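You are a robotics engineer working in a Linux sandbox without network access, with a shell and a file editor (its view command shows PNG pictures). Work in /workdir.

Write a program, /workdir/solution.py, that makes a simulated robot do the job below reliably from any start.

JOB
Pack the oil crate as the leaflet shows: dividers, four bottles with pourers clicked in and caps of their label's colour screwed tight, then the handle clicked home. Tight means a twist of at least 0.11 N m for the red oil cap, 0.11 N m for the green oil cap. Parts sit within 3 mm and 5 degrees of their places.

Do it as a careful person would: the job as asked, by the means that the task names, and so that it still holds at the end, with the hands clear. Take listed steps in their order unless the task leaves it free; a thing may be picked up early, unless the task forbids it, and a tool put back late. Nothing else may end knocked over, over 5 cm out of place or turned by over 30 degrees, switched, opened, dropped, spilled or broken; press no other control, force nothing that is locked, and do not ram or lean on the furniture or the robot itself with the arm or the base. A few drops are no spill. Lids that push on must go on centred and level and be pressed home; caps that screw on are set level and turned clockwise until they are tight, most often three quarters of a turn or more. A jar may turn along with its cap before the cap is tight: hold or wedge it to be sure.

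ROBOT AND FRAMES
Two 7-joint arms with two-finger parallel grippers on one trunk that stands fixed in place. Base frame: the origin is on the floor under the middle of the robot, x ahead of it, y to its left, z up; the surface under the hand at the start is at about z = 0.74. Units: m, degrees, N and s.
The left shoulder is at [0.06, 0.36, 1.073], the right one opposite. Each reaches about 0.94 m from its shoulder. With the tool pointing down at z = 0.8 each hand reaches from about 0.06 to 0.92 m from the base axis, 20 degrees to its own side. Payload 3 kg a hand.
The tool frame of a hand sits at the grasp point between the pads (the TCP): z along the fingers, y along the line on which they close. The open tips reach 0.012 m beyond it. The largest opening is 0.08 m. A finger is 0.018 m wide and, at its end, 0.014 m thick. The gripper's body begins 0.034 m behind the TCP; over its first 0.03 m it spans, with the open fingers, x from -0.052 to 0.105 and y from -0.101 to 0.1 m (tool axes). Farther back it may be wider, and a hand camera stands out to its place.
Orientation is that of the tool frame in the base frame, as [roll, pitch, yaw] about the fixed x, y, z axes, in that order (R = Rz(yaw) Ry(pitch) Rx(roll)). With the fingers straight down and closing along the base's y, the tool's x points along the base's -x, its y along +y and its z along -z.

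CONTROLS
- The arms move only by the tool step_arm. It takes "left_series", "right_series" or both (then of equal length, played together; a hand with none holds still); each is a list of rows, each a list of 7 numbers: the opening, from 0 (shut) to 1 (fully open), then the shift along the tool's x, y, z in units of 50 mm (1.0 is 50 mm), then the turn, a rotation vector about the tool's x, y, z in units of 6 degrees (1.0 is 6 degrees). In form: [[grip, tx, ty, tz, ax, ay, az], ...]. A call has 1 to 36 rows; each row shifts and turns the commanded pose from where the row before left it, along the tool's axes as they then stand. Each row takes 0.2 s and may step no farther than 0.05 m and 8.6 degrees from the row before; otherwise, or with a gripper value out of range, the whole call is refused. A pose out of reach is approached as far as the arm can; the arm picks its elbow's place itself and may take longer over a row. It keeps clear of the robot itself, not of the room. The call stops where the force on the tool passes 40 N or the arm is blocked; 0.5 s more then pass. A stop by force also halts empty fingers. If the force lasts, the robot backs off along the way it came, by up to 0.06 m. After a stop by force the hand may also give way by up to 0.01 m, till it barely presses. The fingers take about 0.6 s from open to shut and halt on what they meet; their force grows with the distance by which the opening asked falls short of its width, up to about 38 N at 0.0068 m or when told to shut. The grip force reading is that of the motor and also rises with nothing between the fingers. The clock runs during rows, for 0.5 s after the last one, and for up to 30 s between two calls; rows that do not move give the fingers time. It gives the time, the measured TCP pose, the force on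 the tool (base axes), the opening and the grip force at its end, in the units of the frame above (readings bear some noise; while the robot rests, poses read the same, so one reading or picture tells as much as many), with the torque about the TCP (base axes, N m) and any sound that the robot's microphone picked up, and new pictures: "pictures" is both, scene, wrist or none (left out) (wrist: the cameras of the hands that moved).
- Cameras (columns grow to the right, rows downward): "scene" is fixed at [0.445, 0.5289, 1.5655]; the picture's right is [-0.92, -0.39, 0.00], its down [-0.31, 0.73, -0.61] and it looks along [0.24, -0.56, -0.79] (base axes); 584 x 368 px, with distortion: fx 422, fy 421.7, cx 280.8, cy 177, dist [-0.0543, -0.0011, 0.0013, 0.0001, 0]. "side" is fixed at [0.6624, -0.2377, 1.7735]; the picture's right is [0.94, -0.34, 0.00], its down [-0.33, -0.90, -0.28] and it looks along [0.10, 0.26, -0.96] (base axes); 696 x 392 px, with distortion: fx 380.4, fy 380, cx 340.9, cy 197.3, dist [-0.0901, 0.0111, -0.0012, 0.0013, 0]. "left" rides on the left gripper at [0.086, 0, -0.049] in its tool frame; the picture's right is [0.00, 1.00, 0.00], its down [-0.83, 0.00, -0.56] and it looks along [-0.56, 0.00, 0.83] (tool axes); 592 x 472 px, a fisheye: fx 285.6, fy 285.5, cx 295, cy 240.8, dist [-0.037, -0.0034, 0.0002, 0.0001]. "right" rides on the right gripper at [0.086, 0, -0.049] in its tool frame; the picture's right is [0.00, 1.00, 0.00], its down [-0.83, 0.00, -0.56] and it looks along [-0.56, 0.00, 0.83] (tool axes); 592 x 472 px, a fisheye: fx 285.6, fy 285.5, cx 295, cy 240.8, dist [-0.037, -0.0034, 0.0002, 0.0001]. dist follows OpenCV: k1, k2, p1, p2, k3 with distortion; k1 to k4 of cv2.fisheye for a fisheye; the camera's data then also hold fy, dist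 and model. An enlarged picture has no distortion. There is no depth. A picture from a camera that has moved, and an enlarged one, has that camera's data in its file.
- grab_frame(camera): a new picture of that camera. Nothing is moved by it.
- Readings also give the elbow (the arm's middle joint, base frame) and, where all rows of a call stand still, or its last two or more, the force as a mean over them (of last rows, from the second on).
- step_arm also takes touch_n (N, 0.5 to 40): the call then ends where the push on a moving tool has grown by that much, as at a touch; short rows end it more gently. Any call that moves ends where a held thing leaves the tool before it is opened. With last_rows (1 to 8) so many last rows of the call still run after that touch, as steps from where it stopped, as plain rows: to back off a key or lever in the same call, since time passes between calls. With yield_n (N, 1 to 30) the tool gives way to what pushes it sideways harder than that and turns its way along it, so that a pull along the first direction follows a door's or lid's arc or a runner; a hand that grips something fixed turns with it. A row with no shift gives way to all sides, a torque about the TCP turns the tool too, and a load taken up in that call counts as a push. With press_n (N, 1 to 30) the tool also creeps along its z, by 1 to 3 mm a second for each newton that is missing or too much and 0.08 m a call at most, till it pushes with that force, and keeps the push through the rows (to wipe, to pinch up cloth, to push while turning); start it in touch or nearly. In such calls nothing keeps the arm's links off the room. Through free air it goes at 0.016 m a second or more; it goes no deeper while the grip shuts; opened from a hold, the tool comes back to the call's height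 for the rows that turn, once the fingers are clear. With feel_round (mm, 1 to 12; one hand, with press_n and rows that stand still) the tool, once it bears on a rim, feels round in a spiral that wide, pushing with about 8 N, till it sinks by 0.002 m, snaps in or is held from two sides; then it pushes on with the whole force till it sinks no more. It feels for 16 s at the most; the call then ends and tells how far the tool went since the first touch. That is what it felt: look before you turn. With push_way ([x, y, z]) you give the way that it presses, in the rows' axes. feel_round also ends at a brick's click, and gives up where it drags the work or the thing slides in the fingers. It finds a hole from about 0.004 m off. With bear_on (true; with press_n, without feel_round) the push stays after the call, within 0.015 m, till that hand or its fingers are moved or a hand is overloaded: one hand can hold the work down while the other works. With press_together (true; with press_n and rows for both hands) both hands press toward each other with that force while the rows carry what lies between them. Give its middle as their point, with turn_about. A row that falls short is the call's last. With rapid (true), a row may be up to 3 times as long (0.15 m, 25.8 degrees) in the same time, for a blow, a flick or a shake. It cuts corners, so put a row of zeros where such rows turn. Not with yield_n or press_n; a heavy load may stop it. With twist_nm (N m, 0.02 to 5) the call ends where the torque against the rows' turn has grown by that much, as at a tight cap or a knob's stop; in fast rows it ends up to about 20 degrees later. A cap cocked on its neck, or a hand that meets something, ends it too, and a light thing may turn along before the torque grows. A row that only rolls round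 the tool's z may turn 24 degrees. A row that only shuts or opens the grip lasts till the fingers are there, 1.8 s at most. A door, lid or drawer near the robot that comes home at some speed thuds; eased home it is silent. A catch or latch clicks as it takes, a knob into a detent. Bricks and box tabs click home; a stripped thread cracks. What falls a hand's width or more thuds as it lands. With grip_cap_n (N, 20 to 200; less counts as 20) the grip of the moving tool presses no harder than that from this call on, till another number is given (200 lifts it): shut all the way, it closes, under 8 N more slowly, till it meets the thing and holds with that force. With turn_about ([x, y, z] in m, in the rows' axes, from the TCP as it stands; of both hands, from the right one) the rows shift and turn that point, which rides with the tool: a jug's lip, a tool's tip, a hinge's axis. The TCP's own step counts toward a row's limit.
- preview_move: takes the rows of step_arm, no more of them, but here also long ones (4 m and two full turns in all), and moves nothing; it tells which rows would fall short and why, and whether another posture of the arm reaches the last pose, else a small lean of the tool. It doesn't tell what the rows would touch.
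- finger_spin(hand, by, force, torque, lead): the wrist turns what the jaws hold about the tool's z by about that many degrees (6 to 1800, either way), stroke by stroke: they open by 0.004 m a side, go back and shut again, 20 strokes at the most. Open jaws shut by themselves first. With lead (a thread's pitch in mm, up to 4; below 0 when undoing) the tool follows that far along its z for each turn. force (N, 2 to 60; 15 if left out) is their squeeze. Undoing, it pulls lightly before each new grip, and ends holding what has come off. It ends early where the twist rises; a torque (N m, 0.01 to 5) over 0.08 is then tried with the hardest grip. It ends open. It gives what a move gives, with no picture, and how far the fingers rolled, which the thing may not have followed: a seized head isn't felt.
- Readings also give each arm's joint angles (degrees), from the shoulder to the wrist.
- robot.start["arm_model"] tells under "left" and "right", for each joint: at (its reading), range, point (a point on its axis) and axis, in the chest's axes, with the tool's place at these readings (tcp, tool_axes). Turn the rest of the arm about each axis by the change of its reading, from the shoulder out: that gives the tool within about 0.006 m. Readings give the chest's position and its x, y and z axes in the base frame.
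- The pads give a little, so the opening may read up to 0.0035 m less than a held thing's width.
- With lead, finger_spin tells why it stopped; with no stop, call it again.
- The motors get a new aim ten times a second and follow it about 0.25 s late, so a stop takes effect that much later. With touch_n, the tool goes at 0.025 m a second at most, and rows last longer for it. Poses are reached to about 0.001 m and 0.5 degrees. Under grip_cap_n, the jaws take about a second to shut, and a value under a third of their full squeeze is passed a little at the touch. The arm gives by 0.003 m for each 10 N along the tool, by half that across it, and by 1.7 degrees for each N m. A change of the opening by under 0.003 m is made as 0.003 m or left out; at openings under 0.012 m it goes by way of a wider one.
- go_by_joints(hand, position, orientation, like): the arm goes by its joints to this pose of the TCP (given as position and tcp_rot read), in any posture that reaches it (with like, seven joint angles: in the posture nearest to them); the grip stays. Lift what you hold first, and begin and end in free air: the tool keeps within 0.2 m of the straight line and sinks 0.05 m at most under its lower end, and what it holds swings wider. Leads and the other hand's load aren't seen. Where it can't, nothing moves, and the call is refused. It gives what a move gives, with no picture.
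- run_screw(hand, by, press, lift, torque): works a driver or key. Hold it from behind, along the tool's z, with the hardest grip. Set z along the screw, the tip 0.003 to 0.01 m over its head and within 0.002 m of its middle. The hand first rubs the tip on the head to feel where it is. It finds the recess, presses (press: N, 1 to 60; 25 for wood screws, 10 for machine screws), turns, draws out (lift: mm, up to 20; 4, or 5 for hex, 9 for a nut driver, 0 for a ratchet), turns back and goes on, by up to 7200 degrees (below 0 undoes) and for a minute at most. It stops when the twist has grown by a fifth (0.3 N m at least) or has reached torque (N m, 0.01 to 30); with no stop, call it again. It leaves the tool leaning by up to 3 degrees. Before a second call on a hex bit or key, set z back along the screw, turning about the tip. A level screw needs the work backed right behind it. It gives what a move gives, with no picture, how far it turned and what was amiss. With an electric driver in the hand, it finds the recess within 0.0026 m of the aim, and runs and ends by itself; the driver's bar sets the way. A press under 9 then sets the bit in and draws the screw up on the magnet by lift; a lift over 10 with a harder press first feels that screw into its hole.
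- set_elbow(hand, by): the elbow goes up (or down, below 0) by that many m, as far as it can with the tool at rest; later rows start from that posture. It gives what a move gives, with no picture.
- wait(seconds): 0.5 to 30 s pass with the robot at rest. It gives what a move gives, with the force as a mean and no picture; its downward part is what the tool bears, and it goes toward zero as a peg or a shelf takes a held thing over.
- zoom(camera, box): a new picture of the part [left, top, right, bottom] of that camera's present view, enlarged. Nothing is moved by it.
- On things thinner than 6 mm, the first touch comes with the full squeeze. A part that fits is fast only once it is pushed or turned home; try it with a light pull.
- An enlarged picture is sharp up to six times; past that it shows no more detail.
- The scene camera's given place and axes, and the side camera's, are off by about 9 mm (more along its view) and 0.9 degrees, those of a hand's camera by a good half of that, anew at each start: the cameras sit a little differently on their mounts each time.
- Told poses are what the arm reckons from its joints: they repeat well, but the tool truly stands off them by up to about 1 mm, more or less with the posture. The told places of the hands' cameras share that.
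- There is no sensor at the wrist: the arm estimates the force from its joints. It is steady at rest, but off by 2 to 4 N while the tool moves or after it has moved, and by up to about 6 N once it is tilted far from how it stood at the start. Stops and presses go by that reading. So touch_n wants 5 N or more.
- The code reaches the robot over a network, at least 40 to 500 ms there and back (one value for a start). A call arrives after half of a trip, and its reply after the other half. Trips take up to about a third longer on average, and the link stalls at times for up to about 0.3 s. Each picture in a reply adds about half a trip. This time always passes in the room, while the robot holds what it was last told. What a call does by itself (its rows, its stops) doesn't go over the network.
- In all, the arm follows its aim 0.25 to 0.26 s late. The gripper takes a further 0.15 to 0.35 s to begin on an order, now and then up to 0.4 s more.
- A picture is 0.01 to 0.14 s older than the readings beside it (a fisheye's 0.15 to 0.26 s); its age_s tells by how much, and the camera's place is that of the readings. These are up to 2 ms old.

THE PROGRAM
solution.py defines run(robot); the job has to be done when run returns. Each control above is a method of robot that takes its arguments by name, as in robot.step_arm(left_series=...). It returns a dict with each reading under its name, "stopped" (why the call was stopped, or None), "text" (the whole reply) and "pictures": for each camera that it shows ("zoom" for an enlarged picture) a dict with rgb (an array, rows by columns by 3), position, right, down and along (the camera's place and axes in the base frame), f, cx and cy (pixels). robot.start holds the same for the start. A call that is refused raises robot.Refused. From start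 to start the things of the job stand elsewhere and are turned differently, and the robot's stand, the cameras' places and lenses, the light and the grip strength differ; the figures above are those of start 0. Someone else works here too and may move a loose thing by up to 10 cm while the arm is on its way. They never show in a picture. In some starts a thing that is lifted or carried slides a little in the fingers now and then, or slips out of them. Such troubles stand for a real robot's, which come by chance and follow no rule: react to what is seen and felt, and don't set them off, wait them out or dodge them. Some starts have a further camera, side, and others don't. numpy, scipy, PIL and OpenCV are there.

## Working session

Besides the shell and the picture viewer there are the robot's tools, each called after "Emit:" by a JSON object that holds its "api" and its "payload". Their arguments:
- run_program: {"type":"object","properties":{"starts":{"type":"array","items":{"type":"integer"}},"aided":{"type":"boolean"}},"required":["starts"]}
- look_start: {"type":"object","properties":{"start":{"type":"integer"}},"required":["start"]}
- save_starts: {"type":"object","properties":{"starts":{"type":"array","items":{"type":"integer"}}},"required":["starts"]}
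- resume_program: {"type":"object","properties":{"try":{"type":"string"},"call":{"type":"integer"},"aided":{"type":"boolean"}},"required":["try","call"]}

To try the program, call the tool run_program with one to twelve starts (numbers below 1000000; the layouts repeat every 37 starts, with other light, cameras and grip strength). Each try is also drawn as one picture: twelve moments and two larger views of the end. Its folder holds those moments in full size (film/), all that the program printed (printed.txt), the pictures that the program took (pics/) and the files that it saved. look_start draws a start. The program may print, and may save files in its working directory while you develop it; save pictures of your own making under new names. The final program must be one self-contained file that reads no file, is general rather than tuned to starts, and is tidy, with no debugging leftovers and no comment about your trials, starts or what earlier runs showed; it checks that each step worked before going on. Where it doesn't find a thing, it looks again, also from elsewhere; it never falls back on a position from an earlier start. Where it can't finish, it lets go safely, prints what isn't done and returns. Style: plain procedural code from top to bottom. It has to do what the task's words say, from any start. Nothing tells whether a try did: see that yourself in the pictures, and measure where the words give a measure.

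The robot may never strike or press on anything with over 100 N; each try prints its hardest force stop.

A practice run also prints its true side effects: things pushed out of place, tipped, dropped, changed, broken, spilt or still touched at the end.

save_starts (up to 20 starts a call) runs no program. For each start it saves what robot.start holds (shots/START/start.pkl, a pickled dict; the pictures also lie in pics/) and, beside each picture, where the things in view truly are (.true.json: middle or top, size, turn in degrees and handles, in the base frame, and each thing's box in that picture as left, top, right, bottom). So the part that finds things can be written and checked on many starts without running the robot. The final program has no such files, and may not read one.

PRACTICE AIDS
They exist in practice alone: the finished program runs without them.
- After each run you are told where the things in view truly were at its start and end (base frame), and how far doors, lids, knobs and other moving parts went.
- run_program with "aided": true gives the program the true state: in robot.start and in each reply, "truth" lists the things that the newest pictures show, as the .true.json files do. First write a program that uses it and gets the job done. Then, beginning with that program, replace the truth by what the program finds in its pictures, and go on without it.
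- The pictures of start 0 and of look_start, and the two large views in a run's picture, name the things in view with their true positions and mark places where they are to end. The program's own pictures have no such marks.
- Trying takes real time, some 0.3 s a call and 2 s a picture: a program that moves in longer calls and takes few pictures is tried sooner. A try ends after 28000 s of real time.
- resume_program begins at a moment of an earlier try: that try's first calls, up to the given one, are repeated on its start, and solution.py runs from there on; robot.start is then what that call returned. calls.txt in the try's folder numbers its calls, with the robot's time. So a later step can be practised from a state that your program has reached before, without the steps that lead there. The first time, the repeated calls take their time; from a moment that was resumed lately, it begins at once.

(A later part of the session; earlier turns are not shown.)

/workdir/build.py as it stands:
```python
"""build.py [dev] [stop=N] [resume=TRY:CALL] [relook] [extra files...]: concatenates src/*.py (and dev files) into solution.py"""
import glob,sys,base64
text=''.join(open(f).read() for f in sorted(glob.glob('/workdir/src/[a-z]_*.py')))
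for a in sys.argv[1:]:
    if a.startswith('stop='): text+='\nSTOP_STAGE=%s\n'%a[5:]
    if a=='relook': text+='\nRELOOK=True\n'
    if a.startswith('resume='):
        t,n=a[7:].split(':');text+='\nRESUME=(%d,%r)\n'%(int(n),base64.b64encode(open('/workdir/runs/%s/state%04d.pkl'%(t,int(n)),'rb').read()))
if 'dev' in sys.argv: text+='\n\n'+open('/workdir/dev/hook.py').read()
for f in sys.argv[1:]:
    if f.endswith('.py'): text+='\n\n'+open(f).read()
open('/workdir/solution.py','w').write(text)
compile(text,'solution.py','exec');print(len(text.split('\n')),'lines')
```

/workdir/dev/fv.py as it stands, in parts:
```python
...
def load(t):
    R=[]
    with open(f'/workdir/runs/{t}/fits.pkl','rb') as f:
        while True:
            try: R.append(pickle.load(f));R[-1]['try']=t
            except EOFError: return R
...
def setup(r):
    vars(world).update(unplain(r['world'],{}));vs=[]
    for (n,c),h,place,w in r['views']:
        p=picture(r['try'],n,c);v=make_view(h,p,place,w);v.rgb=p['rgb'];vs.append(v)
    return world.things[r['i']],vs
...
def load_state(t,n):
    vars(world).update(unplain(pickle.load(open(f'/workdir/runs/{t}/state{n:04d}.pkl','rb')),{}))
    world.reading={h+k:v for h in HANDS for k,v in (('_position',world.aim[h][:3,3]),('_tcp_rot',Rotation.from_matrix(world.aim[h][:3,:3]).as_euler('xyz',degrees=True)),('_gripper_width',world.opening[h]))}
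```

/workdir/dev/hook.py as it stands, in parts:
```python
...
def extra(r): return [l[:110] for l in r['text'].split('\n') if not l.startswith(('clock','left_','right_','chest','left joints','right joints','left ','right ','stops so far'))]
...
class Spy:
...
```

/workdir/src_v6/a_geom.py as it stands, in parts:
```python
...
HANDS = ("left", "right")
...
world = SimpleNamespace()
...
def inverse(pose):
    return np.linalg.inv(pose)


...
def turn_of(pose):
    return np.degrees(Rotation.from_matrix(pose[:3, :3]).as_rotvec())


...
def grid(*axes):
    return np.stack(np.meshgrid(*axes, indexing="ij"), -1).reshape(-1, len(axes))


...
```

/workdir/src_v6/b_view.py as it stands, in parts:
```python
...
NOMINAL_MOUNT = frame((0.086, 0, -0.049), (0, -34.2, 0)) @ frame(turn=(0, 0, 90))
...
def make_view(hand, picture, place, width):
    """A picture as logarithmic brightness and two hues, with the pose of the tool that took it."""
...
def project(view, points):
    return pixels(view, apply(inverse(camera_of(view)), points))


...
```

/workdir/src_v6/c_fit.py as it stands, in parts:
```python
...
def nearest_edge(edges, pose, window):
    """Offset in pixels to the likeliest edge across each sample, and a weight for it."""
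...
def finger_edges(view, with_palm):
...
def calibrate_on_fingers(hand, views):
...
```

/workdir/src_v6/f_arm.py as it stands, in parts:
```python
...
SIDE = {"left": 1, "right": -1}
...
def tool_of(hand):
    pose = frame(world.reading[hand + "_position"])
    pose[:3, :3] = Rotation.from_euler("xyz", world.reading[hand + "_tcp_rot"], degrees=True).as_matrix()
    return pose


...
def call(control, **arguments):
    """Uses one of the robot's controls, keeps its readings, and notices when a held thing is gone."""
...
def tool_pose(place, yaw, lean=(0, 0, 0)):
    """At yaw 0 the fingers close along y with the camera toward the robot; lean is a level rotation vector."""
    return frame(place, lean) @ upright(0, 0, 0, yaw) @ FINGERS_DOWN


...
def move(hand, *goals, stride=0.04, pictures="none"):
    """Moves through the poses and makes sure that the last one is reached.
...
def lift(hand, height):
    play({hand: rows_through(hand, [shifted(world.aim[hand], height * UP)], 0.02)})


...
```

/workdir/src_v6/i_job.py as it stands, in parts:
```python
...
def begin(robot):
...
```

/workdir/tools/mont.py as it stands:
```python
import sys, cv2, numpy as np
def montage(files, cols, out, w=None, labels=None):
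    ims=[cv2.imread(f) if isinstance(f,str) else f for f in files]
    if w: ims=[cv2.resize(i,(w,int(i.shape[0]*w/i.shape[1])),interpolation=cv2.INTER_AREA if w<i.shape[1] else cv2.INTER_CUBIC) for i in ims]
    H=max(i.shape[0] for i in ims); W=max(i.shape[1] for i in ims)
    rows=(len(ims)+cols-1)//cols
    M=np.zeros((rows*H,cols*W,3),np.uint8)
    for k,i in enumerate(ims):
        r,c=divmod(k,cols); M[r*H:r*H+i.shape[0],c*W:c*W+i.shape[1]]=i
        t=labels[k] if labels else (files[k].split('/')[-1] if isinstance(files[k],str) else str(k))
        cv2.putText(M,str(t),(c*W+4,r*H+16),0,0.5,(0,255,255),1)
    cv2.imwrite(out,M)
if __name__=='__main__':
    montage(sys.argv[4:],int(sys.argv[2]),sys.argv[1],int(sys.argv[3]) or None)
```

```bash
cd /workdir && sed -n '50,106p' runs/042_start54/calls.txt | cut -c1-200; ls runs/042_start54/pics/*left.png | sed 's/.*\///' | tr '\n' ' '; cat dev/fv.py | head -60
```

```text
50 118.1 s step_arm
51 119.2 s step_arm
52 121.1 s step_arm
53 122.3 s step_arm
54 125.8 s step_arm
55 127.3 s step_arm
56 128.5 s step_arm
57 131.0 s step_arm
58 131.8 s step_arm
59 136.9 s step_arm
60 140.4 s step_arm
61 142.4 s step_arm
62 146.1 s step_arm
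63 149.9 s step_arm
64 162.3 s step_arm
65 162.4 s preview_move
66 168.4 s step_arm
67 168.5 s zoom
68 169.3 s step_arm
69 170.1 s step_arm
70 170.9 s step_arm
71 171.6 s step_arm
72 173.6 s step_arm
73 174.8 s step_arm
74 175.7 s step_arm
75 178.3 s step_arm
76 178.4 s zoom
77 182.2 s step_arm
78 183.7 s step_arm
79 185.1 s step_arm
80 186.3 s step_arm
81 187.2 s step_arm
82 190.2 s step_arm
83 191.4 s step_arm
84 194.0 s step_arm
85 198.9 s step_arm
86 202.4 s step_arm
87 204.6 s step_arm
88 208.2 s step_arm
89 212.1 s step_arm
90 227.3 s step_arm
91 231.9 s step_arm
92 232.9 s step_arm
93 233.6 s step_arm
94 235.8 s step_arm
95 237.1 s step_arm
96 238.1 s step_arm
97 241.1 s step_arm
98 242.8 s step_arm
99 244.0 s step_arm
100 245.2 s step_arm
101 246.1 s step_arm
102 250.4 s step_arm
103 255.6 s step_arm
104 256.6 s step_arm
105 258.5 s step_arm
106 259.7 s step_arm
000_left.png 003_left.png 005_left.png 006_left.png 008_left.png 009_left.png 014_left.png 022_left.png 030_left.png 032_left.png 038_left.png 046_left.png 048_left.png 056_left.png 063_left.png 064_left.png 075_left.png 077_left.png 078_left.png 079_left.png 081_left.png 107_left.png 108_left.png 109_left.png 111_left.png 112_left.png 128_left.png 134_left.png 135_left.png 146_left.png 147_left.png 148_left.png 154_left.png 155_left.png 165_left.png 175_left.png 185_left.png 205_left.png 206_left.png 208_left.png 209_left.png 210_left.png 213_left.png 214_left.png 219_left.png 220_left.png 231_left.png 232_left.png 233_left.png 241_left.png 242_left.png 251_left.png 261_left.png 263_left.png 271_left.png 273_left.png 282_left.png 372_left.png 381_left.png 382_left.png 395_left.png 397_left.png 407_left.png 408_left.png 409_left.png 410_left.png 411_left.png 495_left.png 496_left.png 497_left.png 498_left.png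 499_left.png 558_left.png 565_left.png 566_left.png 573_left.png 579_left.png 587_left.png 611_left.png 638_left.png """replay of logged fits: load(try) -> records; setup(rec) -> thing, views"""
from base import *
import json,base
def load(t):
    R=[]
    with open(f'/workdir/runs/{t}/fits.pkl','rb') as f:
        while True:
            try: R.append(pickle.load(f));R[-1]['try']=t
            except EOFError: return R
def unplain(o,memo):
    if id(o) in memo: return memo[id(o)]
    if isinstance(o,SimpleNamespace):
        n=memo[id(o)]=Thing(None,None) if o.is_thing else SimpleNamespace();n.__dict__.update({k:unplain(v,memo) for k,v in vars(o).items() if k!='is_thing'});return n
    if isinstance(o,list): return [unplain(x,memo) for x in o]
    if isinstance(o,dict): return {k:unplain(v,memo) for k,v in o.items()}
    return o
INDEX={}
def picture(t,n,c):
    if (t,c) not in INDEX:
        INDEX[t,c]={int(cv2.imread(f)[::7,::7].astype(int).sum()):f[:-4] for f in glob.glob(f'/workdir/runs/{t}/pics/*_{c}.png')}
    b=INDEX[t,c].get(n) or f'/workdir/runs/{t}/pics/{n:03d}_{c}';p=json.load(open(b+'.json'));p['rgb']=cv2.imread(b+'.png')[...,::-1].copy();return p
def setup(r):
    vars(world).update(unplain(r['world'],{}));vs=[]
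    for (n,c),h,place,w in r['views']:
        p=picture(r['try'],n,c);v=make_view(h,p,place,w);v.rgb=p['rgb'];vs.append(v)
    return world.things[r['i']],vs
def kind(r): return r['world']['things'][r['i']].kind
def held(r): return bool(r['world']['things'][r['i']].holder)
def apply_result(t,res):
    if t.holder: t.grip=res[0]
    else: t.pose=res[0]
def show(recs,out='a',cols=4,size=460,refit=False):
    ims=[];lab=[]
    for r in recs:
        t,vs=setup(r);res=fit_pose(t,vs,*r['args']) if refit else r['result'];apply_result(t,res)
        ims.append(overlay(vs[-1],t,None,size));lab.append('%s %d %s q%.2f'%(r['try'][-7:],r['n'],t.kind,res[1]))
    montage(ims,cols,f'/workdir/view/{out}.png',None,lab)
if __name__=='__main__':
    recs=[]
    for a in sys.argv[1:]:
        t,ns=a.split(':');recs+=[r for r in load(t) if r['n'] in map(int,ns.split(','))]
    show(recs)
def load_state(t,n):
    vars(world).update(unplain(pickle.load(open(f'/workdir/runs/{t}/state{n:04d}.pkl','rb')),{}))
    world.reading={h+k:v for h in HANDS for k,v in (('_position',world.aim[h][:3,3]),('_tcp_rot',Rotation.from_matrix(world.aim[h][:3,:3]).as_euler('xyz',degrees=True)),('_gripper_width',world.opening[h]))}
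```

```bash
cd /workdir && python - <<'E'
import cv2,numpy as np,json
P='runs/042_start54/pics/'
names=['003','009','075','081','107','112','205','407']
ims=[cv2.imread(P+n+'_left.png') for n in names]
for n,i in zip(names,ims): cv2.putText(i,n,(10,30),0,1,(0,0,255),2)
rows=[np.hstack([i[200:,:] for i in ims[k:k+2]]) for k in range(0,8,2)]
for r,k in zip(rows,range(0,8,2)):
    cv2.putText(r,names[k],(10,30),0,1,(0,0,255),2);cv2.putText(r,names[k+1],(602,30),0,1,(0,0,255),2)
cv2.imwrite('view/a.png',np.vstack(rows))
E
cat dev/base.py | head -40
```

```text
import sys,pickle,time,glob
sys.path.insert(0,'/workdir/tools')
from mont import montage
for f in sorted(glob.glob('/workdir/src/[a-z]_*.py')): exec(compile(open(f).read(),f,'exec'))
np.set_printoptions(linewidth=200,suppress=True,precision=3)
SS=[0,1,2,3,4,6,7,8,9,10,11,12]
_mv=make_view
def make_view(h,p,*a):
    v=_mv(h,p,*a);v.rgb=p['rgb'];return v
def kind_of(t):
    n=t['name']
    if 'divider' in n: return 'divider'
    return {'oil gift crate':'crate','sesame oil bottle':'red bottle','perilla oil bottle':'green bottle','oil pourer':'pourer','red oil cap':'red cap','green oil cap':'green cap','crate handle':'handle'}[n]
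def true_things(T):
    out={}
    for t in T:
        k=kind_of(t);out[k,tuple(t['centre'])]=SimpleNamespace(kind=k,pose=upright(*t['centre'][:2],t['foot_top_z'][0],t['yaw']),tilt=t['tilt'],packed=False,centre=np.array(t['centre']),state='loose',holder=None)
        if k=='divider' and t['tilt']>170: o=out[k,tuple(t['centre'])];o.pose=o.pose@resting(k,(180,0,0))
    return list(out.values())
def survey_set(s):
    d=pickle.load(open(f'/workdir/runs/014_start{s}/survey.pkl','rb'))
    return [make_view(v[0],v[1],v[2],.08) for v in d['views']],true_things(d['truth'][-16:] if 0 else d['truth']),d
def bgr(v,g=.8): return (255*(v.rgb[...,::-1]/255.)**g).astype(np.uint8).copy()
def dots(im,uv,col=(255,0,255),r=14):
    for u in uv:
        if abs(u).max()<2000: cv2.circle(im,(int(u[0]*16),int(u[1]*16)),r,col,-1,cv2.LINE_AA,4)
    return im
def quick_setup(s,views):
    MS=pickle.load(open('/workdir/dev/ms.pkl','rb'));world.mount={};world.wood={}
    G=grid(np.arange(.58,.9,.01),np.arange(-.5,.45,.01),[.74])
    for h in HANDS:
        m=MS[s,h];M=frame(turn=np.degrees(m[3:]))@NOMINAL_MOUNT;M[:3,3]=NOMINAL_MOUNT[:3,3]+m[:3];world.mount[h]=M
        c=np.vstack([sample(v.image,project(v,G))[in_picture(v,project(v,G))&~behind_hand(v,G)] for v in views if v.hand==h]);k=(c[:,0]>4.65)&(c[:,2]>.12)&(c[:,2]<.5)&(c[:,1]>0)&(c[:,1]<.3);world.wood[h]=np.median(c[k],0)

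def calib(views,T=None):
    world.mount={h:NOMINAL_MOUNT.copy() for h in HANDS};world.wood={h:np.zeros(3,np.float32) for h in HANDS};world.things=[];q=[]
    for h in HANDS:
        vs=[v for v in views if v.hand==h];q.append(calibrate_on_fingers(h,vs));measure_wood(h,vs)
    return q
def overlay(v,t,size=None,out=300):
```

View /workdir/view/a.png

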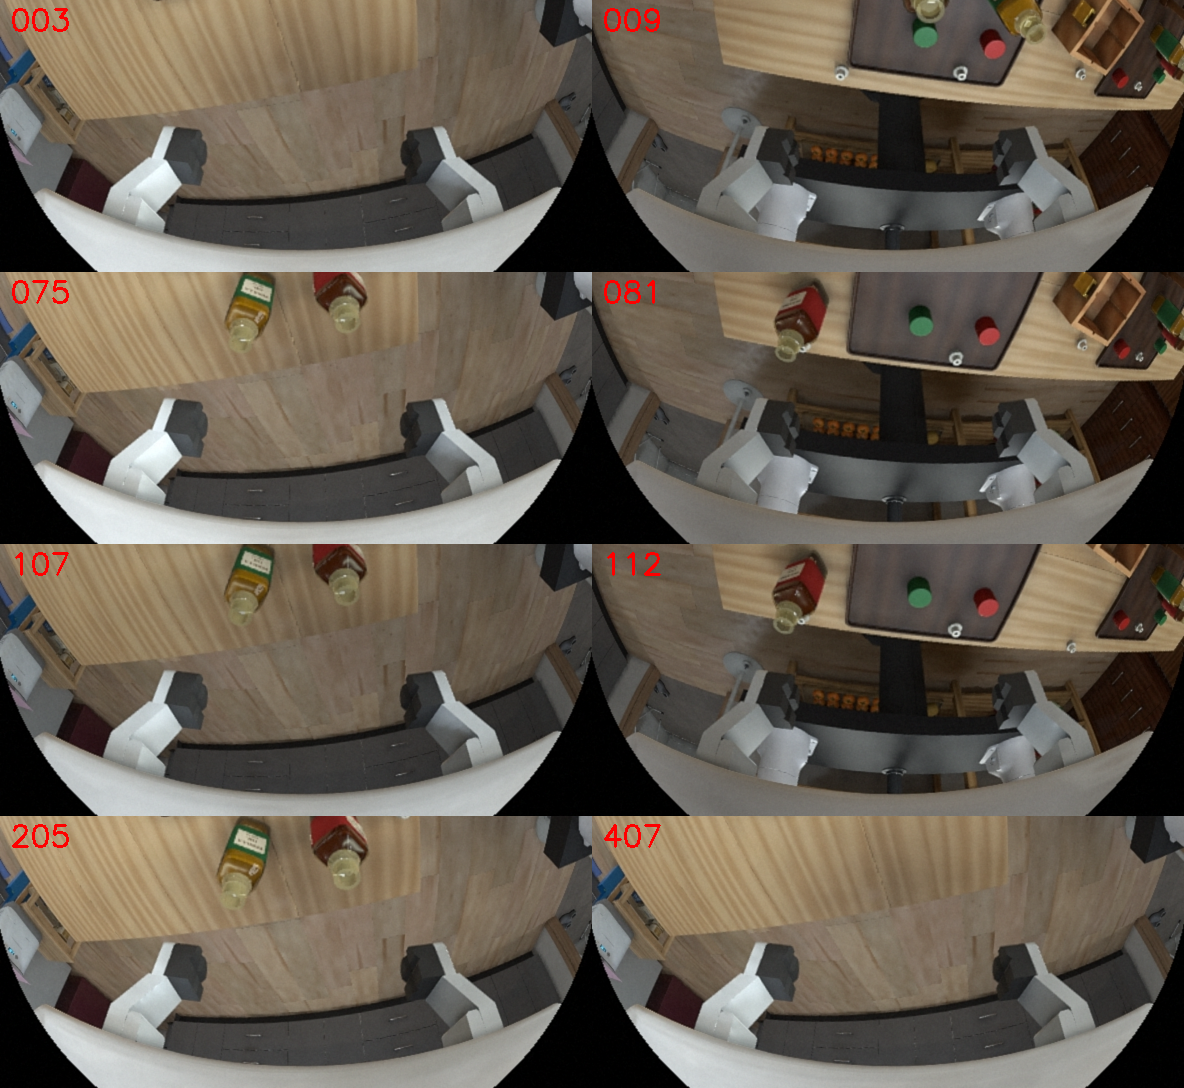

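```bash
cd /workdir/dev && python - <<'E'
from fv import *
for n in (7,49,63,81,89,101,120,177,367):
    load_state('042_start54',n)
    print(n,[(world.mount[h][:3,3]*1e3).round(2) for h in HANDS],turn_of(inverse(NOMINAL_MOUNT)@world.mount['left']).round(2))
for n in ('003','075','107','205','407','495','009','081','112','210','411'):
    j=json.load(open(f'/workdir/runs/042_start54/pics/{n}_left.json'));print(n,np.array(j['position']),np.array(j['along']),np.array(j['right']),j.get('age_s'))
E
```

```text
7 [array([ 90.33,  -3.13, -52.81]), array([ 82.57,   0.22, -45.58])] [ 0.26 -0.43 -0.31]
49 [array([ 90.33,  -3.13, -52.81]), array([ 82.57,   0.22, -45.58])] [ 0.26 -0.43 -0.31]
63 [array([ 90.33,  -3.13, -52.81]), array([ 82.57,   0.22, -45.58])] [ 0.26 -0.43 -0.31]
81 [array([ 90.33,  -3.13, -52.81]), array([ 82.57,   0.22, -45.58])] [ 0.26 -0.43 -0.31]
89 [array([ 90.33,  -3.13, -52.81]), array([ 82.57,   0.22, -45.58])] [ 0.26 -0.43 -0.31]
101 [array([ 90.33,  -3.13, -52.81]), array([ 82.57,   0.22, -45.58])] [ 0.26 -0.43 -0.31]
120 [array([ 90.33,  -3.13, -52.81]), array([ 82.57,   0.22, -45.58])] [ 0.26 -0.43 -0.31]
177 [array([ 90.33,  -3.13, -52.81]), array([ 82.57,   0.22, -45.58])] [ 0.26 -0.43 -0.31]
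367 [array([ 90.33,  -3.13, -52.81]), array([ 82.57,   0.22, -45.58])] [ 0.26 -0.43 -0.31]
003 [0.638 0.117 1.077] [ 0.144  0.547 -0.824] [-0.966  0.259  0.003] 0.23
075 [0.639 0.118 1.077] [ 0.146  0.542 -0.828] [-0.966  0.26   0.   ] 0.244
107 [0.638 0.117 1.077] [ 0.144  0.544 -0.827] [-0.966  0.26   0.003] 0.23
205 [0.635 0.117 1.058] [ 0.147  0.541 -0.828] [-0.965  0.264  0.001] 0.23
407 [0.638 0.117 1.079] [ 0.142  0.544 -0.827] [-0.966  0.258  0.004] 0.24
495 [0.386 0.414 1.124] [ 0.554  0.074 -0.829] [-0.131  0.991  0.001] 0.233
009 [0.845 0.197 1.078] [-0.553 -0.102 -0.827] [ 0.179 -0.984  0.002] 0.233
081 [0.846 0.196 1.077] [-0.556 -0.098 -0.825] [ 0.172 -0.985  0.001] 0.221
112 [0.845 0.195 1.076] [-0.557 -0.099 -0.825] [ 0.172 -0.985  0.003] 0.237
210 [0.843 0.194 1.058] [-0.557 -0.094 -0.825] [ 0.17  -0.985 -0.002] 0.228
411 [0.846 0.195 1.078] [-0.557 -0.095 -0.825] [ 0.172 -0.985 -0.003] 0.227
```

```bash
cd /workdir/dev && python - <<'E'
from fv import *
R=load('042_start54')
for n in (10,24,50,103,108,121,198,331):
    r=[r for r in R if r['n']==n][0]
    t,vs=setup(r);v=vs[0]
    if v.lens is None: print(n,'zoom');continue
    m=world.mount['left'].copy()
    e=finger_edges(v,True);off,w,nrm=nearest_edge(e,inverse(m),3)
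    q=calibrate_on_fingers('left',[v])
    print(n,t.kind,'w %.4f'%v.width,'finger rms %.2f'%np.sqrt((w*off**2).sum()/w.sum()),'mean off',((w*off)[:,None]*nrm).sum(0)/w.sum(),'recal',((world.mount['left']-m)[:3,3]*1e3).round(1),turn_of(inverse(m)@world.mount['left']).round(2),'q %.2f'%q, v.focal,v.middle)
E
```

```text
10 green bottle w 0.0422 finger rms 0.62 mean off [-0.061  0.113] recal [ 0.3  0.  -0.2] [ 0.   -0.06 -0.11] q 0.97 [285.6 285.5] [295.  240.8]
24 red bottle w 0.0415 finger rms 0.53 mean off [0.073 0.012] recal [ 0.   0.1 -0.1] [ 0.05 -0.06  0.05] q 0.97 [285.6 285.5] [295.  240.8]
50 divider w 0.0238 finger rms 0.49 mean off [-0.056  0.109] recal [ 0.3  0.3 -0. ] [-0.02 -0.2   0.01] q 0.99 [285.6 285.5] [295.  240.8]
103 divider w 0.0231 finger rms 0.51 mean off [0.016 0.032] recal [0.4 0.2 0.3] [-0.28 -0.14 -0.01] q 0.98 [285.6 285.5] [295.  240.8]
108 crate w 0.0048 finger rms 0.66 mean off [0.035 0.02 ] recal [-0.   0.2  0.1] [-0.08 -0.23 -0.06] q 0.93 [285.6 285.5] [295.  240.8]
121 divider w 0.0224 finger rms 0.51 mean off [-0.028 -0.108] recal [0.  0.1 0.4] [-0.21 -0.06  0.02] q 0.98 [285.6 285.5] [295.  240.8]
198 red bottle w 0.0425 finger rms 0.67 mean off [-0.123  0.078] recal [ 0.   0.1 -0.2] [ 0.05 -0.08 -0.12] q 0.95 [285.6 285.5] [295.  240.8]
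331 zoom
```

```bash
cd /workdir/dev && python - <<'E'
from fv import *
load_state('042_start54',7)
def V(n):
    b=f'/workdir/runs/042_start54/pics/{n}_left';p=json.load(open(b+'.json'));p['rgb']=cv2.imread(b+'.png')[...,::-1].copy()
    axes=np.column_stack([p['right'],p['down'],p['along']]);R=axes@NOMINAL_MOUNT[:3,:3].T
    return make_view('left',p,np.array(p['position'])-R@NOMINAL_MOUNT[:3,3],.08)
xs,ys=np.arange(.45,1.0,.001),np.arange(-.1,.55,.001)
G=grid(xs,ys,[.74]).reshape(len(xs),len(ys),3)
def W(v):
    s=project(v,G).astype(np.float32);return cv2.remap(v.rgb[...,::-1].copy(),s,None,cv2.INTER_LINEAR)
ims=[];names=['003','075','107','205','407','009','081','112','210','411']
for n in names:
    i=W(V(n))[::-1,::-1].copy()
    for k in range(0,700,100): cv2.line(i,(k,0),(k,700),(0,0,255),1);cv2.line(i,(0,k),(700,k),(0,0,255),1)
    ims.append(i)
montage([ims[k] for k in (0,1,2,4,5,6,7,9)],4,'/workdir/view/a.png',None,[names[k] for k in (0,1,2,4,5,6,7,9)])
a=cv2.imread('/workdir/view/a.png');cv2.imwrite('/workdir/view/a.png',cv2.resize(a,None,fx=.7,fy=.7,interpolation=cv2.INTER_AREA))
E
```

```text
(no output)
```

View /workdir/view/a.png

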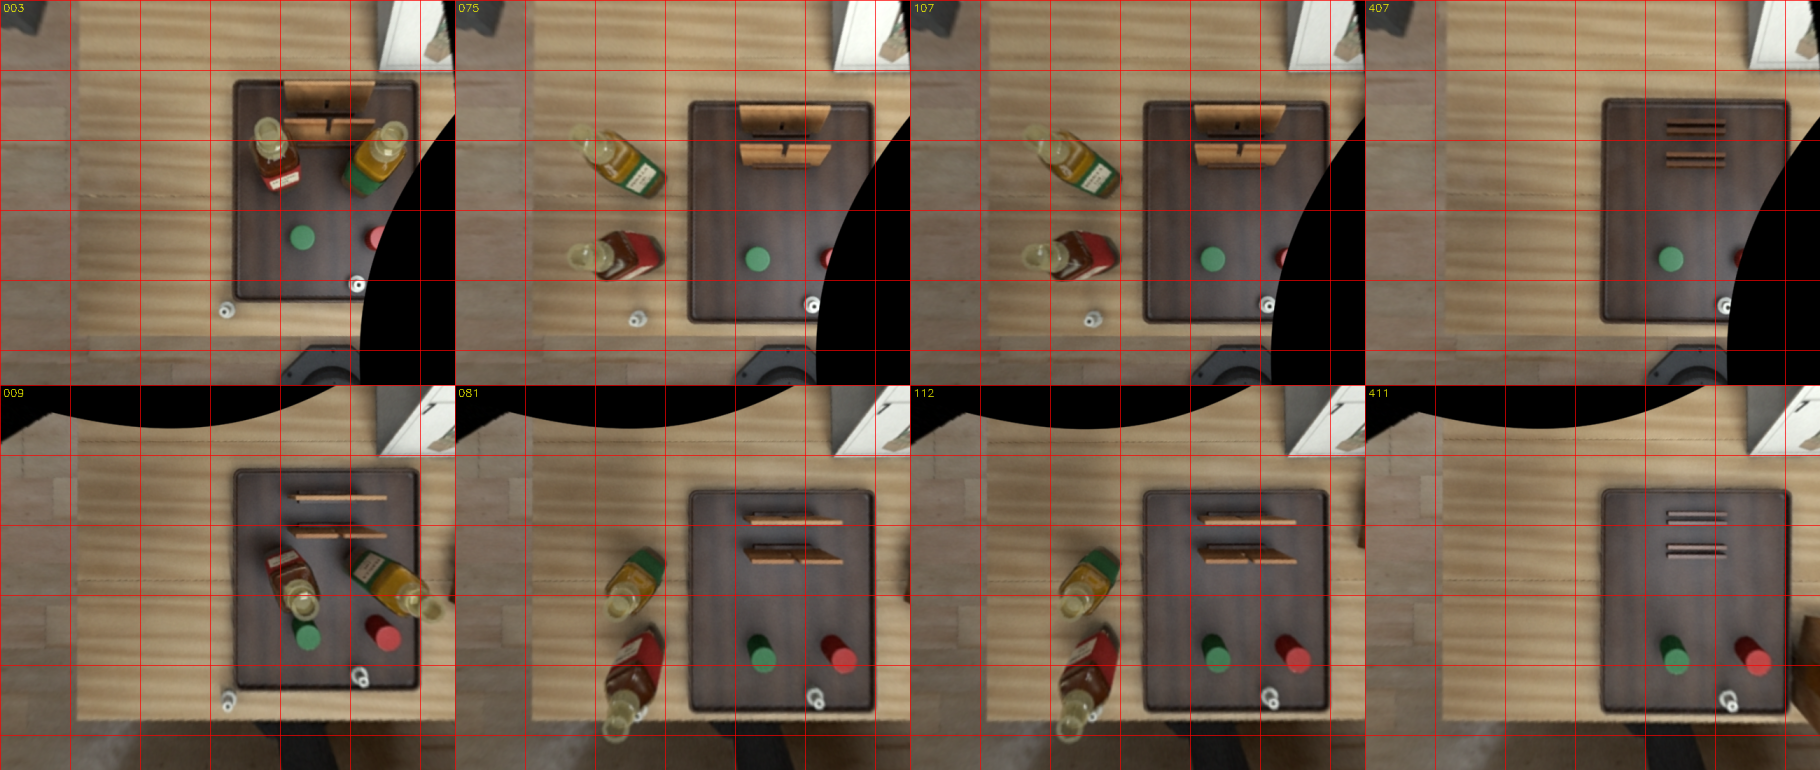

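```bash
cd /workdir && cp solution.py /tmp/sol_dev.py && cat > solution.py <<'E'
def run(robot):
    s=robot.start
    print({k:v for k,v in s.items() if k not in('pictures','text','truth','arm_model')})
    print(s['text'][:1500])
E
```

```text
(no output)
```

Emit:
{"api": "resume_program", "payload": {"try": "042_start54", "call": 50}}

```text
start 54: the program ran to its end; ended at 118 s after 0 calls; force stops 0; side effects: none; picture: runs/043_start54/film.png
truly, at the start (base frame, m): oil gift crate middle [0.735, -0.164, 0.773], turned -103.0 degrees; slotted divider middle [0.795, 0.085, 0.773], turned -90.0 degrees; slotted divider middle [0.84, 0.085, 0.773], turned -90.0 degrees; sesame oil bottle middle [0.746, 0.146, 0.809], turned -69.0 degrees; sesame oil bottle middle [0.72, -0.475, 0.809], turned -90.0 degrees; perilla oil bottle middle [0.743, 0.035, 0.809], turned -39.0 degrees; perilla oil bottle middle [0.752, -0.4, 0.809], turned -104.0 degrees; oil pourer middle [0.56, 0.222, 0.751], turned 28.0 degrees; red oil cap middle [0.658, 0.014, 0.76], turned -167.0 degrees; oil pourer middle [0.616, -0.444, 0.756], turned -152.0 degrees; red oil cap middle [0.633, -0.334, 0.76], turned 142.0 degrees; oil pourer middle [0.597, 0.043, 0.756], turned 63.0 degrees; green oil cap middle [0.659, 0.117, 0.76], turned 65.0 degrees; oil pourer middle [0.624, -0.206, 0.751], turned -75.0 degrees; green oil cap middle [0.657, -0.523, 0.76], turned 103.0 degrees; crate handle middle [0.83, -0.425, 0.825], turned -90.0 degrees
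truly, at the end (base frame, m): oil gift crate middle [0.735, -0.164, 0.773], turned -103.0 degrees; slotted divider middle [0.795, 0.085, 0.773], turned -90.0 degrees; slotted divider middle [0.84, 0.085, 0.773], turned -90.0 degrees; sesame oil bottle middle [0.635, 0.274, 0.804], turned -61.0 degrees; sesame oil bottle middle [0.72, -0.475, 0.809], turned -90.0 degrees; perilla oil bottle middle [0.743, 0.274, 0.804], turned -40.0 degrees; perilla oil bottle middle [0.752, -0.4, 0.809], turned -104.0 degrees; oil pourer middle [0.547, 0.282, 0.751], turned -12.0 degrees; red oil cap middle [0.658, 0.014, 0.76], turned -167.0 degrees; oil pourer middle [0.616, -0.444, 0.756], turned -152.0 degrees; red oil cap middle [0.633, -0.334, 0.76], turned 142.0 degrees; oil pourer middle [0.597, 0.043, 0.756], turned 63.0 degrees; green oil cap middle [0.659, 0.117, 0.76], turned 65.0 degrees; oil pourer middle [0.624, -0.206, 0.751], turned -75.0 degrees; green oil cap middle [0.657, -0.523, 0.76], turned 103.0 degrees; crate handle middle [0.83, -0.425, 0.825], turned -90.0 degrees
{'stopped': None, 'clock': 118.1, 'left_position': [0.7946, 0.0846, 0.8324], 'left_tcp_rot': [-179.8, 0.0, 90.1], 'left_wrist_force': [1.6, -1.1, -0.1], 'left_mean force': [2.01, -1.12, -0.34], 'left_torque': [0.15, 0.28, 0.07], 'left_gripper_width': 0.0238, 'left_grip_force': 0.0, 'left_joint angles': [11.7, 64.0, 16.4, 54.5, -16.4, 63.6, -63.4], 'left_elbow': [0.367, 0.272, 1.1412], 'right_position': [0.4495, -0.4496, 1.0797], 'right_tcp_rot': [-179.9, 0.0, -180.0], 'right_wrist_force': [-3.4, -1.6, 0.1], 'right_mean force': [-3.37, -1.26, 0.15], 'right_torque': [0.28, -0.32, 0.0], 'right_gripper_width': 0.0799, 'right_grip_force': 0.1, 'right_joint angles': [-47.8, -31.2, 31.7, 143.6, 17.4, 64.5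, -27.5], 'right_elbow': [0.0231, -0.2539, 1.3801], "left joints allow a turn about the tool's z of": [150.0, -200.0], 'chest position': [0.0, -0.0, 1.0729], 'chest axes': [[1.0, 0.0, 0.0], [0.0, 1.0, 0.0], [0.0, 0.0, 1.0]]}
clock: 118.1
left_position: [0.7946, 0.0846, 0.8324]
left_tcp_rot: [-179.8, 0.0, 90.1]
left_wrist_force: [1.6, -1.1, -0.1]
left_mean force: [2.01, -1.12, -0.34]
left_torque: [0.15, 0.28, 0.07]
left_gripper_width: 0.0238
left_grip_force: 0.0
left_joint angles: [11.7, 64.0, 16.4, 54.5, -16.4, 63.6, -63.4]
left_elbow: [0.367, 0.272, 1.1412]
right_position: [0.4495, -0.4496, 1.0797]
right_tcp_rot: [-179.9, 0.0, -180.0]
right_wrist_force: [-3.4, -1.6, 0.1]
right_mean force: [-3.37, -1.26, 0.15]
right_torque: [0.28, -0.32, 0.0]
right_gripper_width: 0.0799
right_grip_force: 0.1
right_joint angles: [-47.8, -31.2, 31.7, 143.6, 17.4, 64.5, -27.5]
right_elbow: [0.0231, -0.2539, 1.3801]
left joints allow a turn about the tool's z of: [150.0, -200.0]
chest position: [0.0, -0.0, 1.0729]
chest axes: [[1.0, 0.0, 0.0], [0.0, 1.0, 0.0], [0.0, 0.0, 1.0]]
```

Emit:
{"api": "resume_program", "payload": {"try": "042_start54", "call": 103}}

```text
start 54: the program ran to its end; ended at 256 s after 0 calls; force stops 0; side effects: none; picture: runs/044_start54/film.png
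truly, at the start (base frame, m): oil gift crate middle [0.735, -0.164, 0.773], turned -103.0 degrees; slotted divider middle [0.795, 0.085, 0.773], turned -90.0 degrees; slotted divider middle [0.84, 0.085, 0.773], turned -90.0 degrees; sesame oil bottle middle [0.746, 0.146, 0.809], turned -69.0 degrees; sesame oil bottle middle [0.72, -0.475, 0.809], turned -90.0 degrees; perilla oil bottle middle [0.743, 0.035, 0.809], turned -39.0 degrees; perilla oil bottle middle [0.752, -0.4, 0.809], turned -104.0 degrees; oil pourer middle [0.56, 0.222, 0.751], turned 28.0 degrees; red oil cap middle [0.658, 0.014, 0.76], turned -167.0 degrees; oil pourer middle [0.616, -0.444, 0.756], turned -152.0 degrees; red oil cap middle [0.633, -0.334, 0.76], turned 142.0 degrees; oil pourer middle [0.597, 0.043, 0.756], turned 63.0 degrees; green oil cap middle [0.659, 0.117, 0.76], turned 65.0 degrees; oil pourer middle [0.624, -0.206, 0.751], turned -75.0 degrees; green oil cap middle [0.657, -0.523, 0.76], turned 103.0 degrees; crate handle middle [0.83, -0.425, 0.825], turned -90.0 degrees
truly, at the end (base frame, m): oil gift crate middle [0.605, -0.122, 0.773], turned -101.0 degrees; slotted divider middle [0.765, 0.084, 0.773], turned -90.0 degrees; slotted divider middle [0.811, 0.084, 0.773], turned -90.0 degrees; sesame oil bottle middle [0.635, 0.274, 0.804], turned -61.0 degrees; sesame oil bottle middle [0.72, -0.475, 0.809], turned -90.0 degrees; perilla oil bottle middle [0.743, 0.274, 0.804], turned -40.0 degrees; perilla oil bottle middle [0.752, -0.4, 0.809], turned -104.0 degrees; oil pourer middle [0.547, 0.282, 0.751], turned -12.0 degrees; red oil cap middle [0.63, 0.013, 0.76], turned -167.0 degrees; oil pourer middle [0.616, -0.444, 0.756], turned -152.0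 degrees; red oil cap middle [0.633, -0.334, 0.76], turned 142.0 degrees; oil pourer middle [0.568, 0.042, 0.756], turned 64.0 degrees; green oil cap middle [0.631, 0.116, 0.76], turned 64.0 degrees; oil pourer middle [0.544, -0.236, 0.751], turned -76.0 degrees; green oil cap middle [0.657, -0.523, 0.76], turned 103.0 degrees; crate handle middle [0.83, -0.425, 0.825], turned -90.0 degrees
{'stopped': None, 'clock': 255.6, 'left_position': [0.764, 0.084, 0.8307], 'left_tcp_rot': [-180.0, 0.0, 89.9], 'left_wrist_force': [0.0, -0.5, 1.5], 'left_mean force': [0.08, -0.41, 1.39], 'left_torque': [0.01, 0.11, 0.21], 'left_gripper_width': 0.0231, 'left_grip_force': 0.0, 'left_joint angles': [-133.2, -63.2, 139.6, 68.1, 40.7, 62.4, -86.0], 'left_elbow': [0.311, 0.17, 1.1602], 'right_position': [0.4501, -0.4517, 1.0788], 'right_tcp_rot': [179.9, -0.1, -179.9], 'right_wrist_force': [-1.2, 1.3, 0.5], 'right_mean force': [-0.58, 1.68, 0.08], 'right_torque': [-0.02, -0.01, -0.06], 'right_gripper_width': 0.017, 'right_grip_force': 0.1, 'right_joint angles': [-124.9, 52.5, 123.3, 140.7, -42.4, 78.8, 22.3], 'right_elbow': [-0.0109, -0.582, 1.3013], "left joints allow a turn about the tool's z of": [130.0, -210.0], 'chest position': [-0.0001, -0.0, 1.0729], 'chest axes': [[1.0, 0.0, 0.0], [0.0, 1.0, 0.0], [0.0, 0.0, 1.0]]}
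clock: 255.6
left_position: [0.764, 0.084, 0.8307]
left_tcp_rot: [-180.0, 0.0, 89.9]
left_wrist_force: [0.0, -0.5, 1.5]
left_mean force: [0.08, -0.41, 1.39]
left_torque: [0.01, 0.11, 0.21]
left_gripper_width: 0.0231
left_grip_force: 0.0
left_joint angles: [-133.2, -63.2, 139.6, 68.1, 40.7, 62.4, -86.0]
left_elbow: [0.311, 0.17, 1.1602]
right_position: [0.4501, -0.4517, 1.0788]
right_tcp_rot: [179.9, -0.1, -179.9]
right_wrist_force: [-1.2, 1.3, 0.5]
right_mean force: [-0.58, 1.68, 0.08]
right_torque: [-0.02, -0.01, -0.06]
right_gripper_width: 0.017
right_grip_force: 0.1
right_joint angles: [-124.9, 52.5, 123.3, 140.7, -42.4, 78.8, 22.3]
right_elbow: [-0.0109, -0.582, 1.3013]
left joints allow a turn about the tool's z of: [130.0, -210.0]
chest position: [-0.0001, -0.0, 1.0729]
chest axes: [[1.0, 0.0, 0.0], [0.0, 1.0, 0.0], [0.0, 0.0, 1.0]]
```

```bash
cd /workdir && cat > dev/x10.py <<'E'
def run(robot):
    robot=Spy(robot);begin(robot)
    def J(tag): print(tag,*[(h[0],world.reading[h+'_position'],world.reading[h+'_joint angles']) for h in HANDS],world.reading['clock'])
    J('start')
    print([(j['at'],j['range']) for j in robot.start['arm_model']['left']['joints']] if 'arm_model' in robot.start and 'joints' in robot.start['arm_model']['left'] else list(robot.start))
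    for h in HANDS:
        lift(h,max(0,1.05-tool_of(h)[2,3]));J('lifted')
        q=world.reading[h+'_joint angles']
        try:
            r=call('go_by_joints',hand=h,position=world.reading[h+'_position'],orientation=world.reading[h+'_tcp_rot'],like=[0,0,0,120,0,60,q[6]]);print(extra(r))
        except robot.Refused as e: print('refused',e)
        world.aim[h]=tool_of(h);J('after')
        move(h,tool_pose((0.7,SIDE[h]*.3,1.05),0));J('moved')
E
python build.py dev resume=042_start54:101 dev/x10.py; python - <<'E'
import pickle
d=pickle.load(open('/workdir/shots/0/start.pkl','rb'));m=d['arm_model']['left'];print(m if len(str(m))<2500 else str(m)[:2500])
E
```

```text
2374 lines
{'at': [9.52, -18.67, 8.86, 143.83, 3.46, 54.83, 15.75], 'range': [[-164.0, 164.0], [-99.0, 99.0], [-164.0, 164.0], [6.0, 174.0], [-164.0, 164.0], [-33.0, 179.0], [-209.0, 119.0]], 'point': [[0.06, 0.36, 0.0], [0.06, 0.36, 0.0], [-0.0398, 0.3767, 0.2994], [0.0343, 0.3514, 0.3255], [0.38, 0.2477, 0.1707], [0.38, 0.2477, 0.1707], [0.4644, 0.2236, 0.0635]], 'axis': [[0.0, 0.0, -1.0], [0.1653, 0.9862, 0.0], [0.3158, -0.0529, -0.9474], [0.3073, 0.9503, 0.0493], [-0.7847, 0.2237, 0.5781], [0.2743, 0.9617, 0.0001], [0.0024, -0.0008, 1.0]], 'slides': [False, False, False, False, False, False, False], 'tcp': [0.4641, 0.2237, -0.0365], 'tool_axes': [[-1.0, 0.003, 0.0024], [0.003, 1.0, 0.0008], [-0.0024, 0.0008, -1.0]]}
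```

Emit:
{"api": "resume_program", "payload": {"try": "042_start54", "call": 101}}

```text
start 54: the program ran to its end; ended at 262 s after 6 calls; force stops 0; side effects: none; picture: runs/045_start54/film.png
truly, at the start (base frame, m): oil gift crate middle [0.735, -0.164, 0.773], turned -103.0 degrees; slotted divider middle [0.795, 0.085, 0.773], turned -90.0 degrees; slotted divider middle [0.84, 0.085, 0.773], turned -90.0 degrees; sesame oil bottle middle [0.746, 0.146, 0.809], turned -69.0 degrees; sesame oil bottle middle [0.72, -0.475, 0.809], turned -90.0 degrees; perilla oil bottle middle [0.743, 0.035, 0.809], turned -39.0 degrees; perilla oil bottle middle [0.752, -0.4, 0.809], turned -104.0 degrees; oil pourer middle [0.56, 0.222, 0.751], turned 28.0 degrees; red oil cap middle [0.658, 0.014, 0.76], turned -167.0 degrees; oil pourer middle [0.616, -0.444, 0.756], turned -152.0 degrees; red oil cap middle [0.633, -0.334, 0.76], turned 142.0 degrees; oil pourer middle [0.597, 0.043, 0.756], turned 63.0 degrees; green oil cap middle [0.659, 0.117, 0.76], turned 65.0 degrees; oil pourer middle [0.624, -0.206, 0.751], turned -75.0 degrees; green oil cap middle [0.657, -0.523, 0.76], turned 103.0 degrees; crate handle middle [0.83, -0.425, 0.825], turned -90.0 degrees
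truly, at the end (base frame, m): oil gift crate middle [0.605, -0.122, 0.773], turned -101.0 degrees; slotted divider middle [0.765, 0.084, 0.773], turned -90.0 degrees; slotted divider middle [0.811, 0.084, 0.773], turned -90.0 degrees; sesame oil bottle middle [0.635, 0.274, 0.804], turned -61.0 degrees; sesame oil bottle middle [0.72, -0.475, 0.809], turned -90.0 degrees; perilla oil bottle middle [0.743, 0.274, 0.804], turned -40.0 degrees; perilla oil bottle middle [0.752, -0.4, 0.809], turned -104.0 degrees; oil pourer middle [0.547, 0.282, 0.751], turned -12.0 degrees; red oil cap middle [0.63, 0.013, 0.76], turned -167.0 degrees; oil pourer middle [0.616, -0.444, 0.756], turned -152.0 degrees; red oil cap middle [0.633, -0.334, 0.76], turned 142.0 degrees; oil pourer middle [0.568, 0.042, 0.756], turned 64.0 degrees; green oil cap middle [0.631, 0.116, 0.76], turned 64.0 degrees; oil pourer middle [0.544, -0.236, 0.751], turned -76.0 degrees; green oil cap middle [0.657, -0.523, 0.76], turned 103.0 degrees; crate handle middle [0.83, -0.425, 0.825], turned -90.0 degrees
start ('l', [0.4496, 0.4498, 1.0785], [-140.1, 39.3, 133.3, 142.7, -29.4, 69.4, 11.9]) ('r', [0.5554, -0.0849, 0.8427], [-31.7, 48.4, 62.9, 119.3, -58.4, 51.5, -13.4]) 246.1
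['stopped', 'text', 'clock', 'left_position', 'left_tcp_rot', 'left_wrist_force', 'left_mean force', 'left_torque', 'left_gripper_width', 'left_grip_force', 'left_joint angles', 'left_elbow', 'right_position', 'right_tcp_rot', 'right_wrist_force', 'right_mean force', 'right_torque', 'right_gripper_width', 'right_grip_force', 'right_joint angles', 'right_elbow', "right joints allow a turn about the tool's z of", 'chest position', 'chest axes', 'pictures', 'arm_model']
lifted ('l', [0.4496, 0.4498, 1.0785], [-140.1, 39.3, 133.3, 142.7, -29.4, 69.4, 11.9]) ('r', [0.5554, -0.0849, 0.8427], [-31.7, 48.4, 62.9, 119.3, -58.4, 51.5, -13.4]) 246.9
[]
after ('l', [0.4494, 0.4501, 1.0784], [-15.7, -26.1, 2.4, 144.0, 1.4, 62.4, -14.0]) ('r', [0.5554, -0.0849, 0.8427], [-31.7, 48.4, 62.9, 119.3, -58.4, 51.5, -13.4]) 252.0
moved ('l', [0.7005, 0.3006, 1.0508], [-5.9, 17.9, 12.8, 98.1, -4.7, 64.5, 8.4]) ('r', [0.5552, -0.0851, 0.8429], [-31.8, 48.3, 62.9, 119.4, -58.4, 51.5, -13.4]) 254.1
lifted ('l', [0.7007, 0.3003, 1.0506], [-5.9, 17.7, 12.8, 98.4, -4.6, 64.2, 8.4]) ('r', [0.5552, -0.0862, 1.05], [-48.5, 37.1, 89.5, 114.2, -40.0, 70.5, -23.0]) 256.9
[]
after ('l', [0.7006, 0.3002, 1.0506], [-5.9, 17.8, 12.8, 98.4, -4.6, 64.2, 8.4]) ('r', [0.5553, -0.0867, 1.0506], [3.6, 4.5, 25.9, 116.6, -2.6, 59.1, -48.7]) 259.5
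moved ('l', [0.7006, 0.3004, 1.0507], [-5.9, 17.7, 12.8, 98.4, -4.6, 64.2, 8.4]) ('r', [0.7, -0.2993, 1.0491], [-3.5, 17.7, 9.9, 98.4, -3.0, 64.2, 7.7]) 262.0
```

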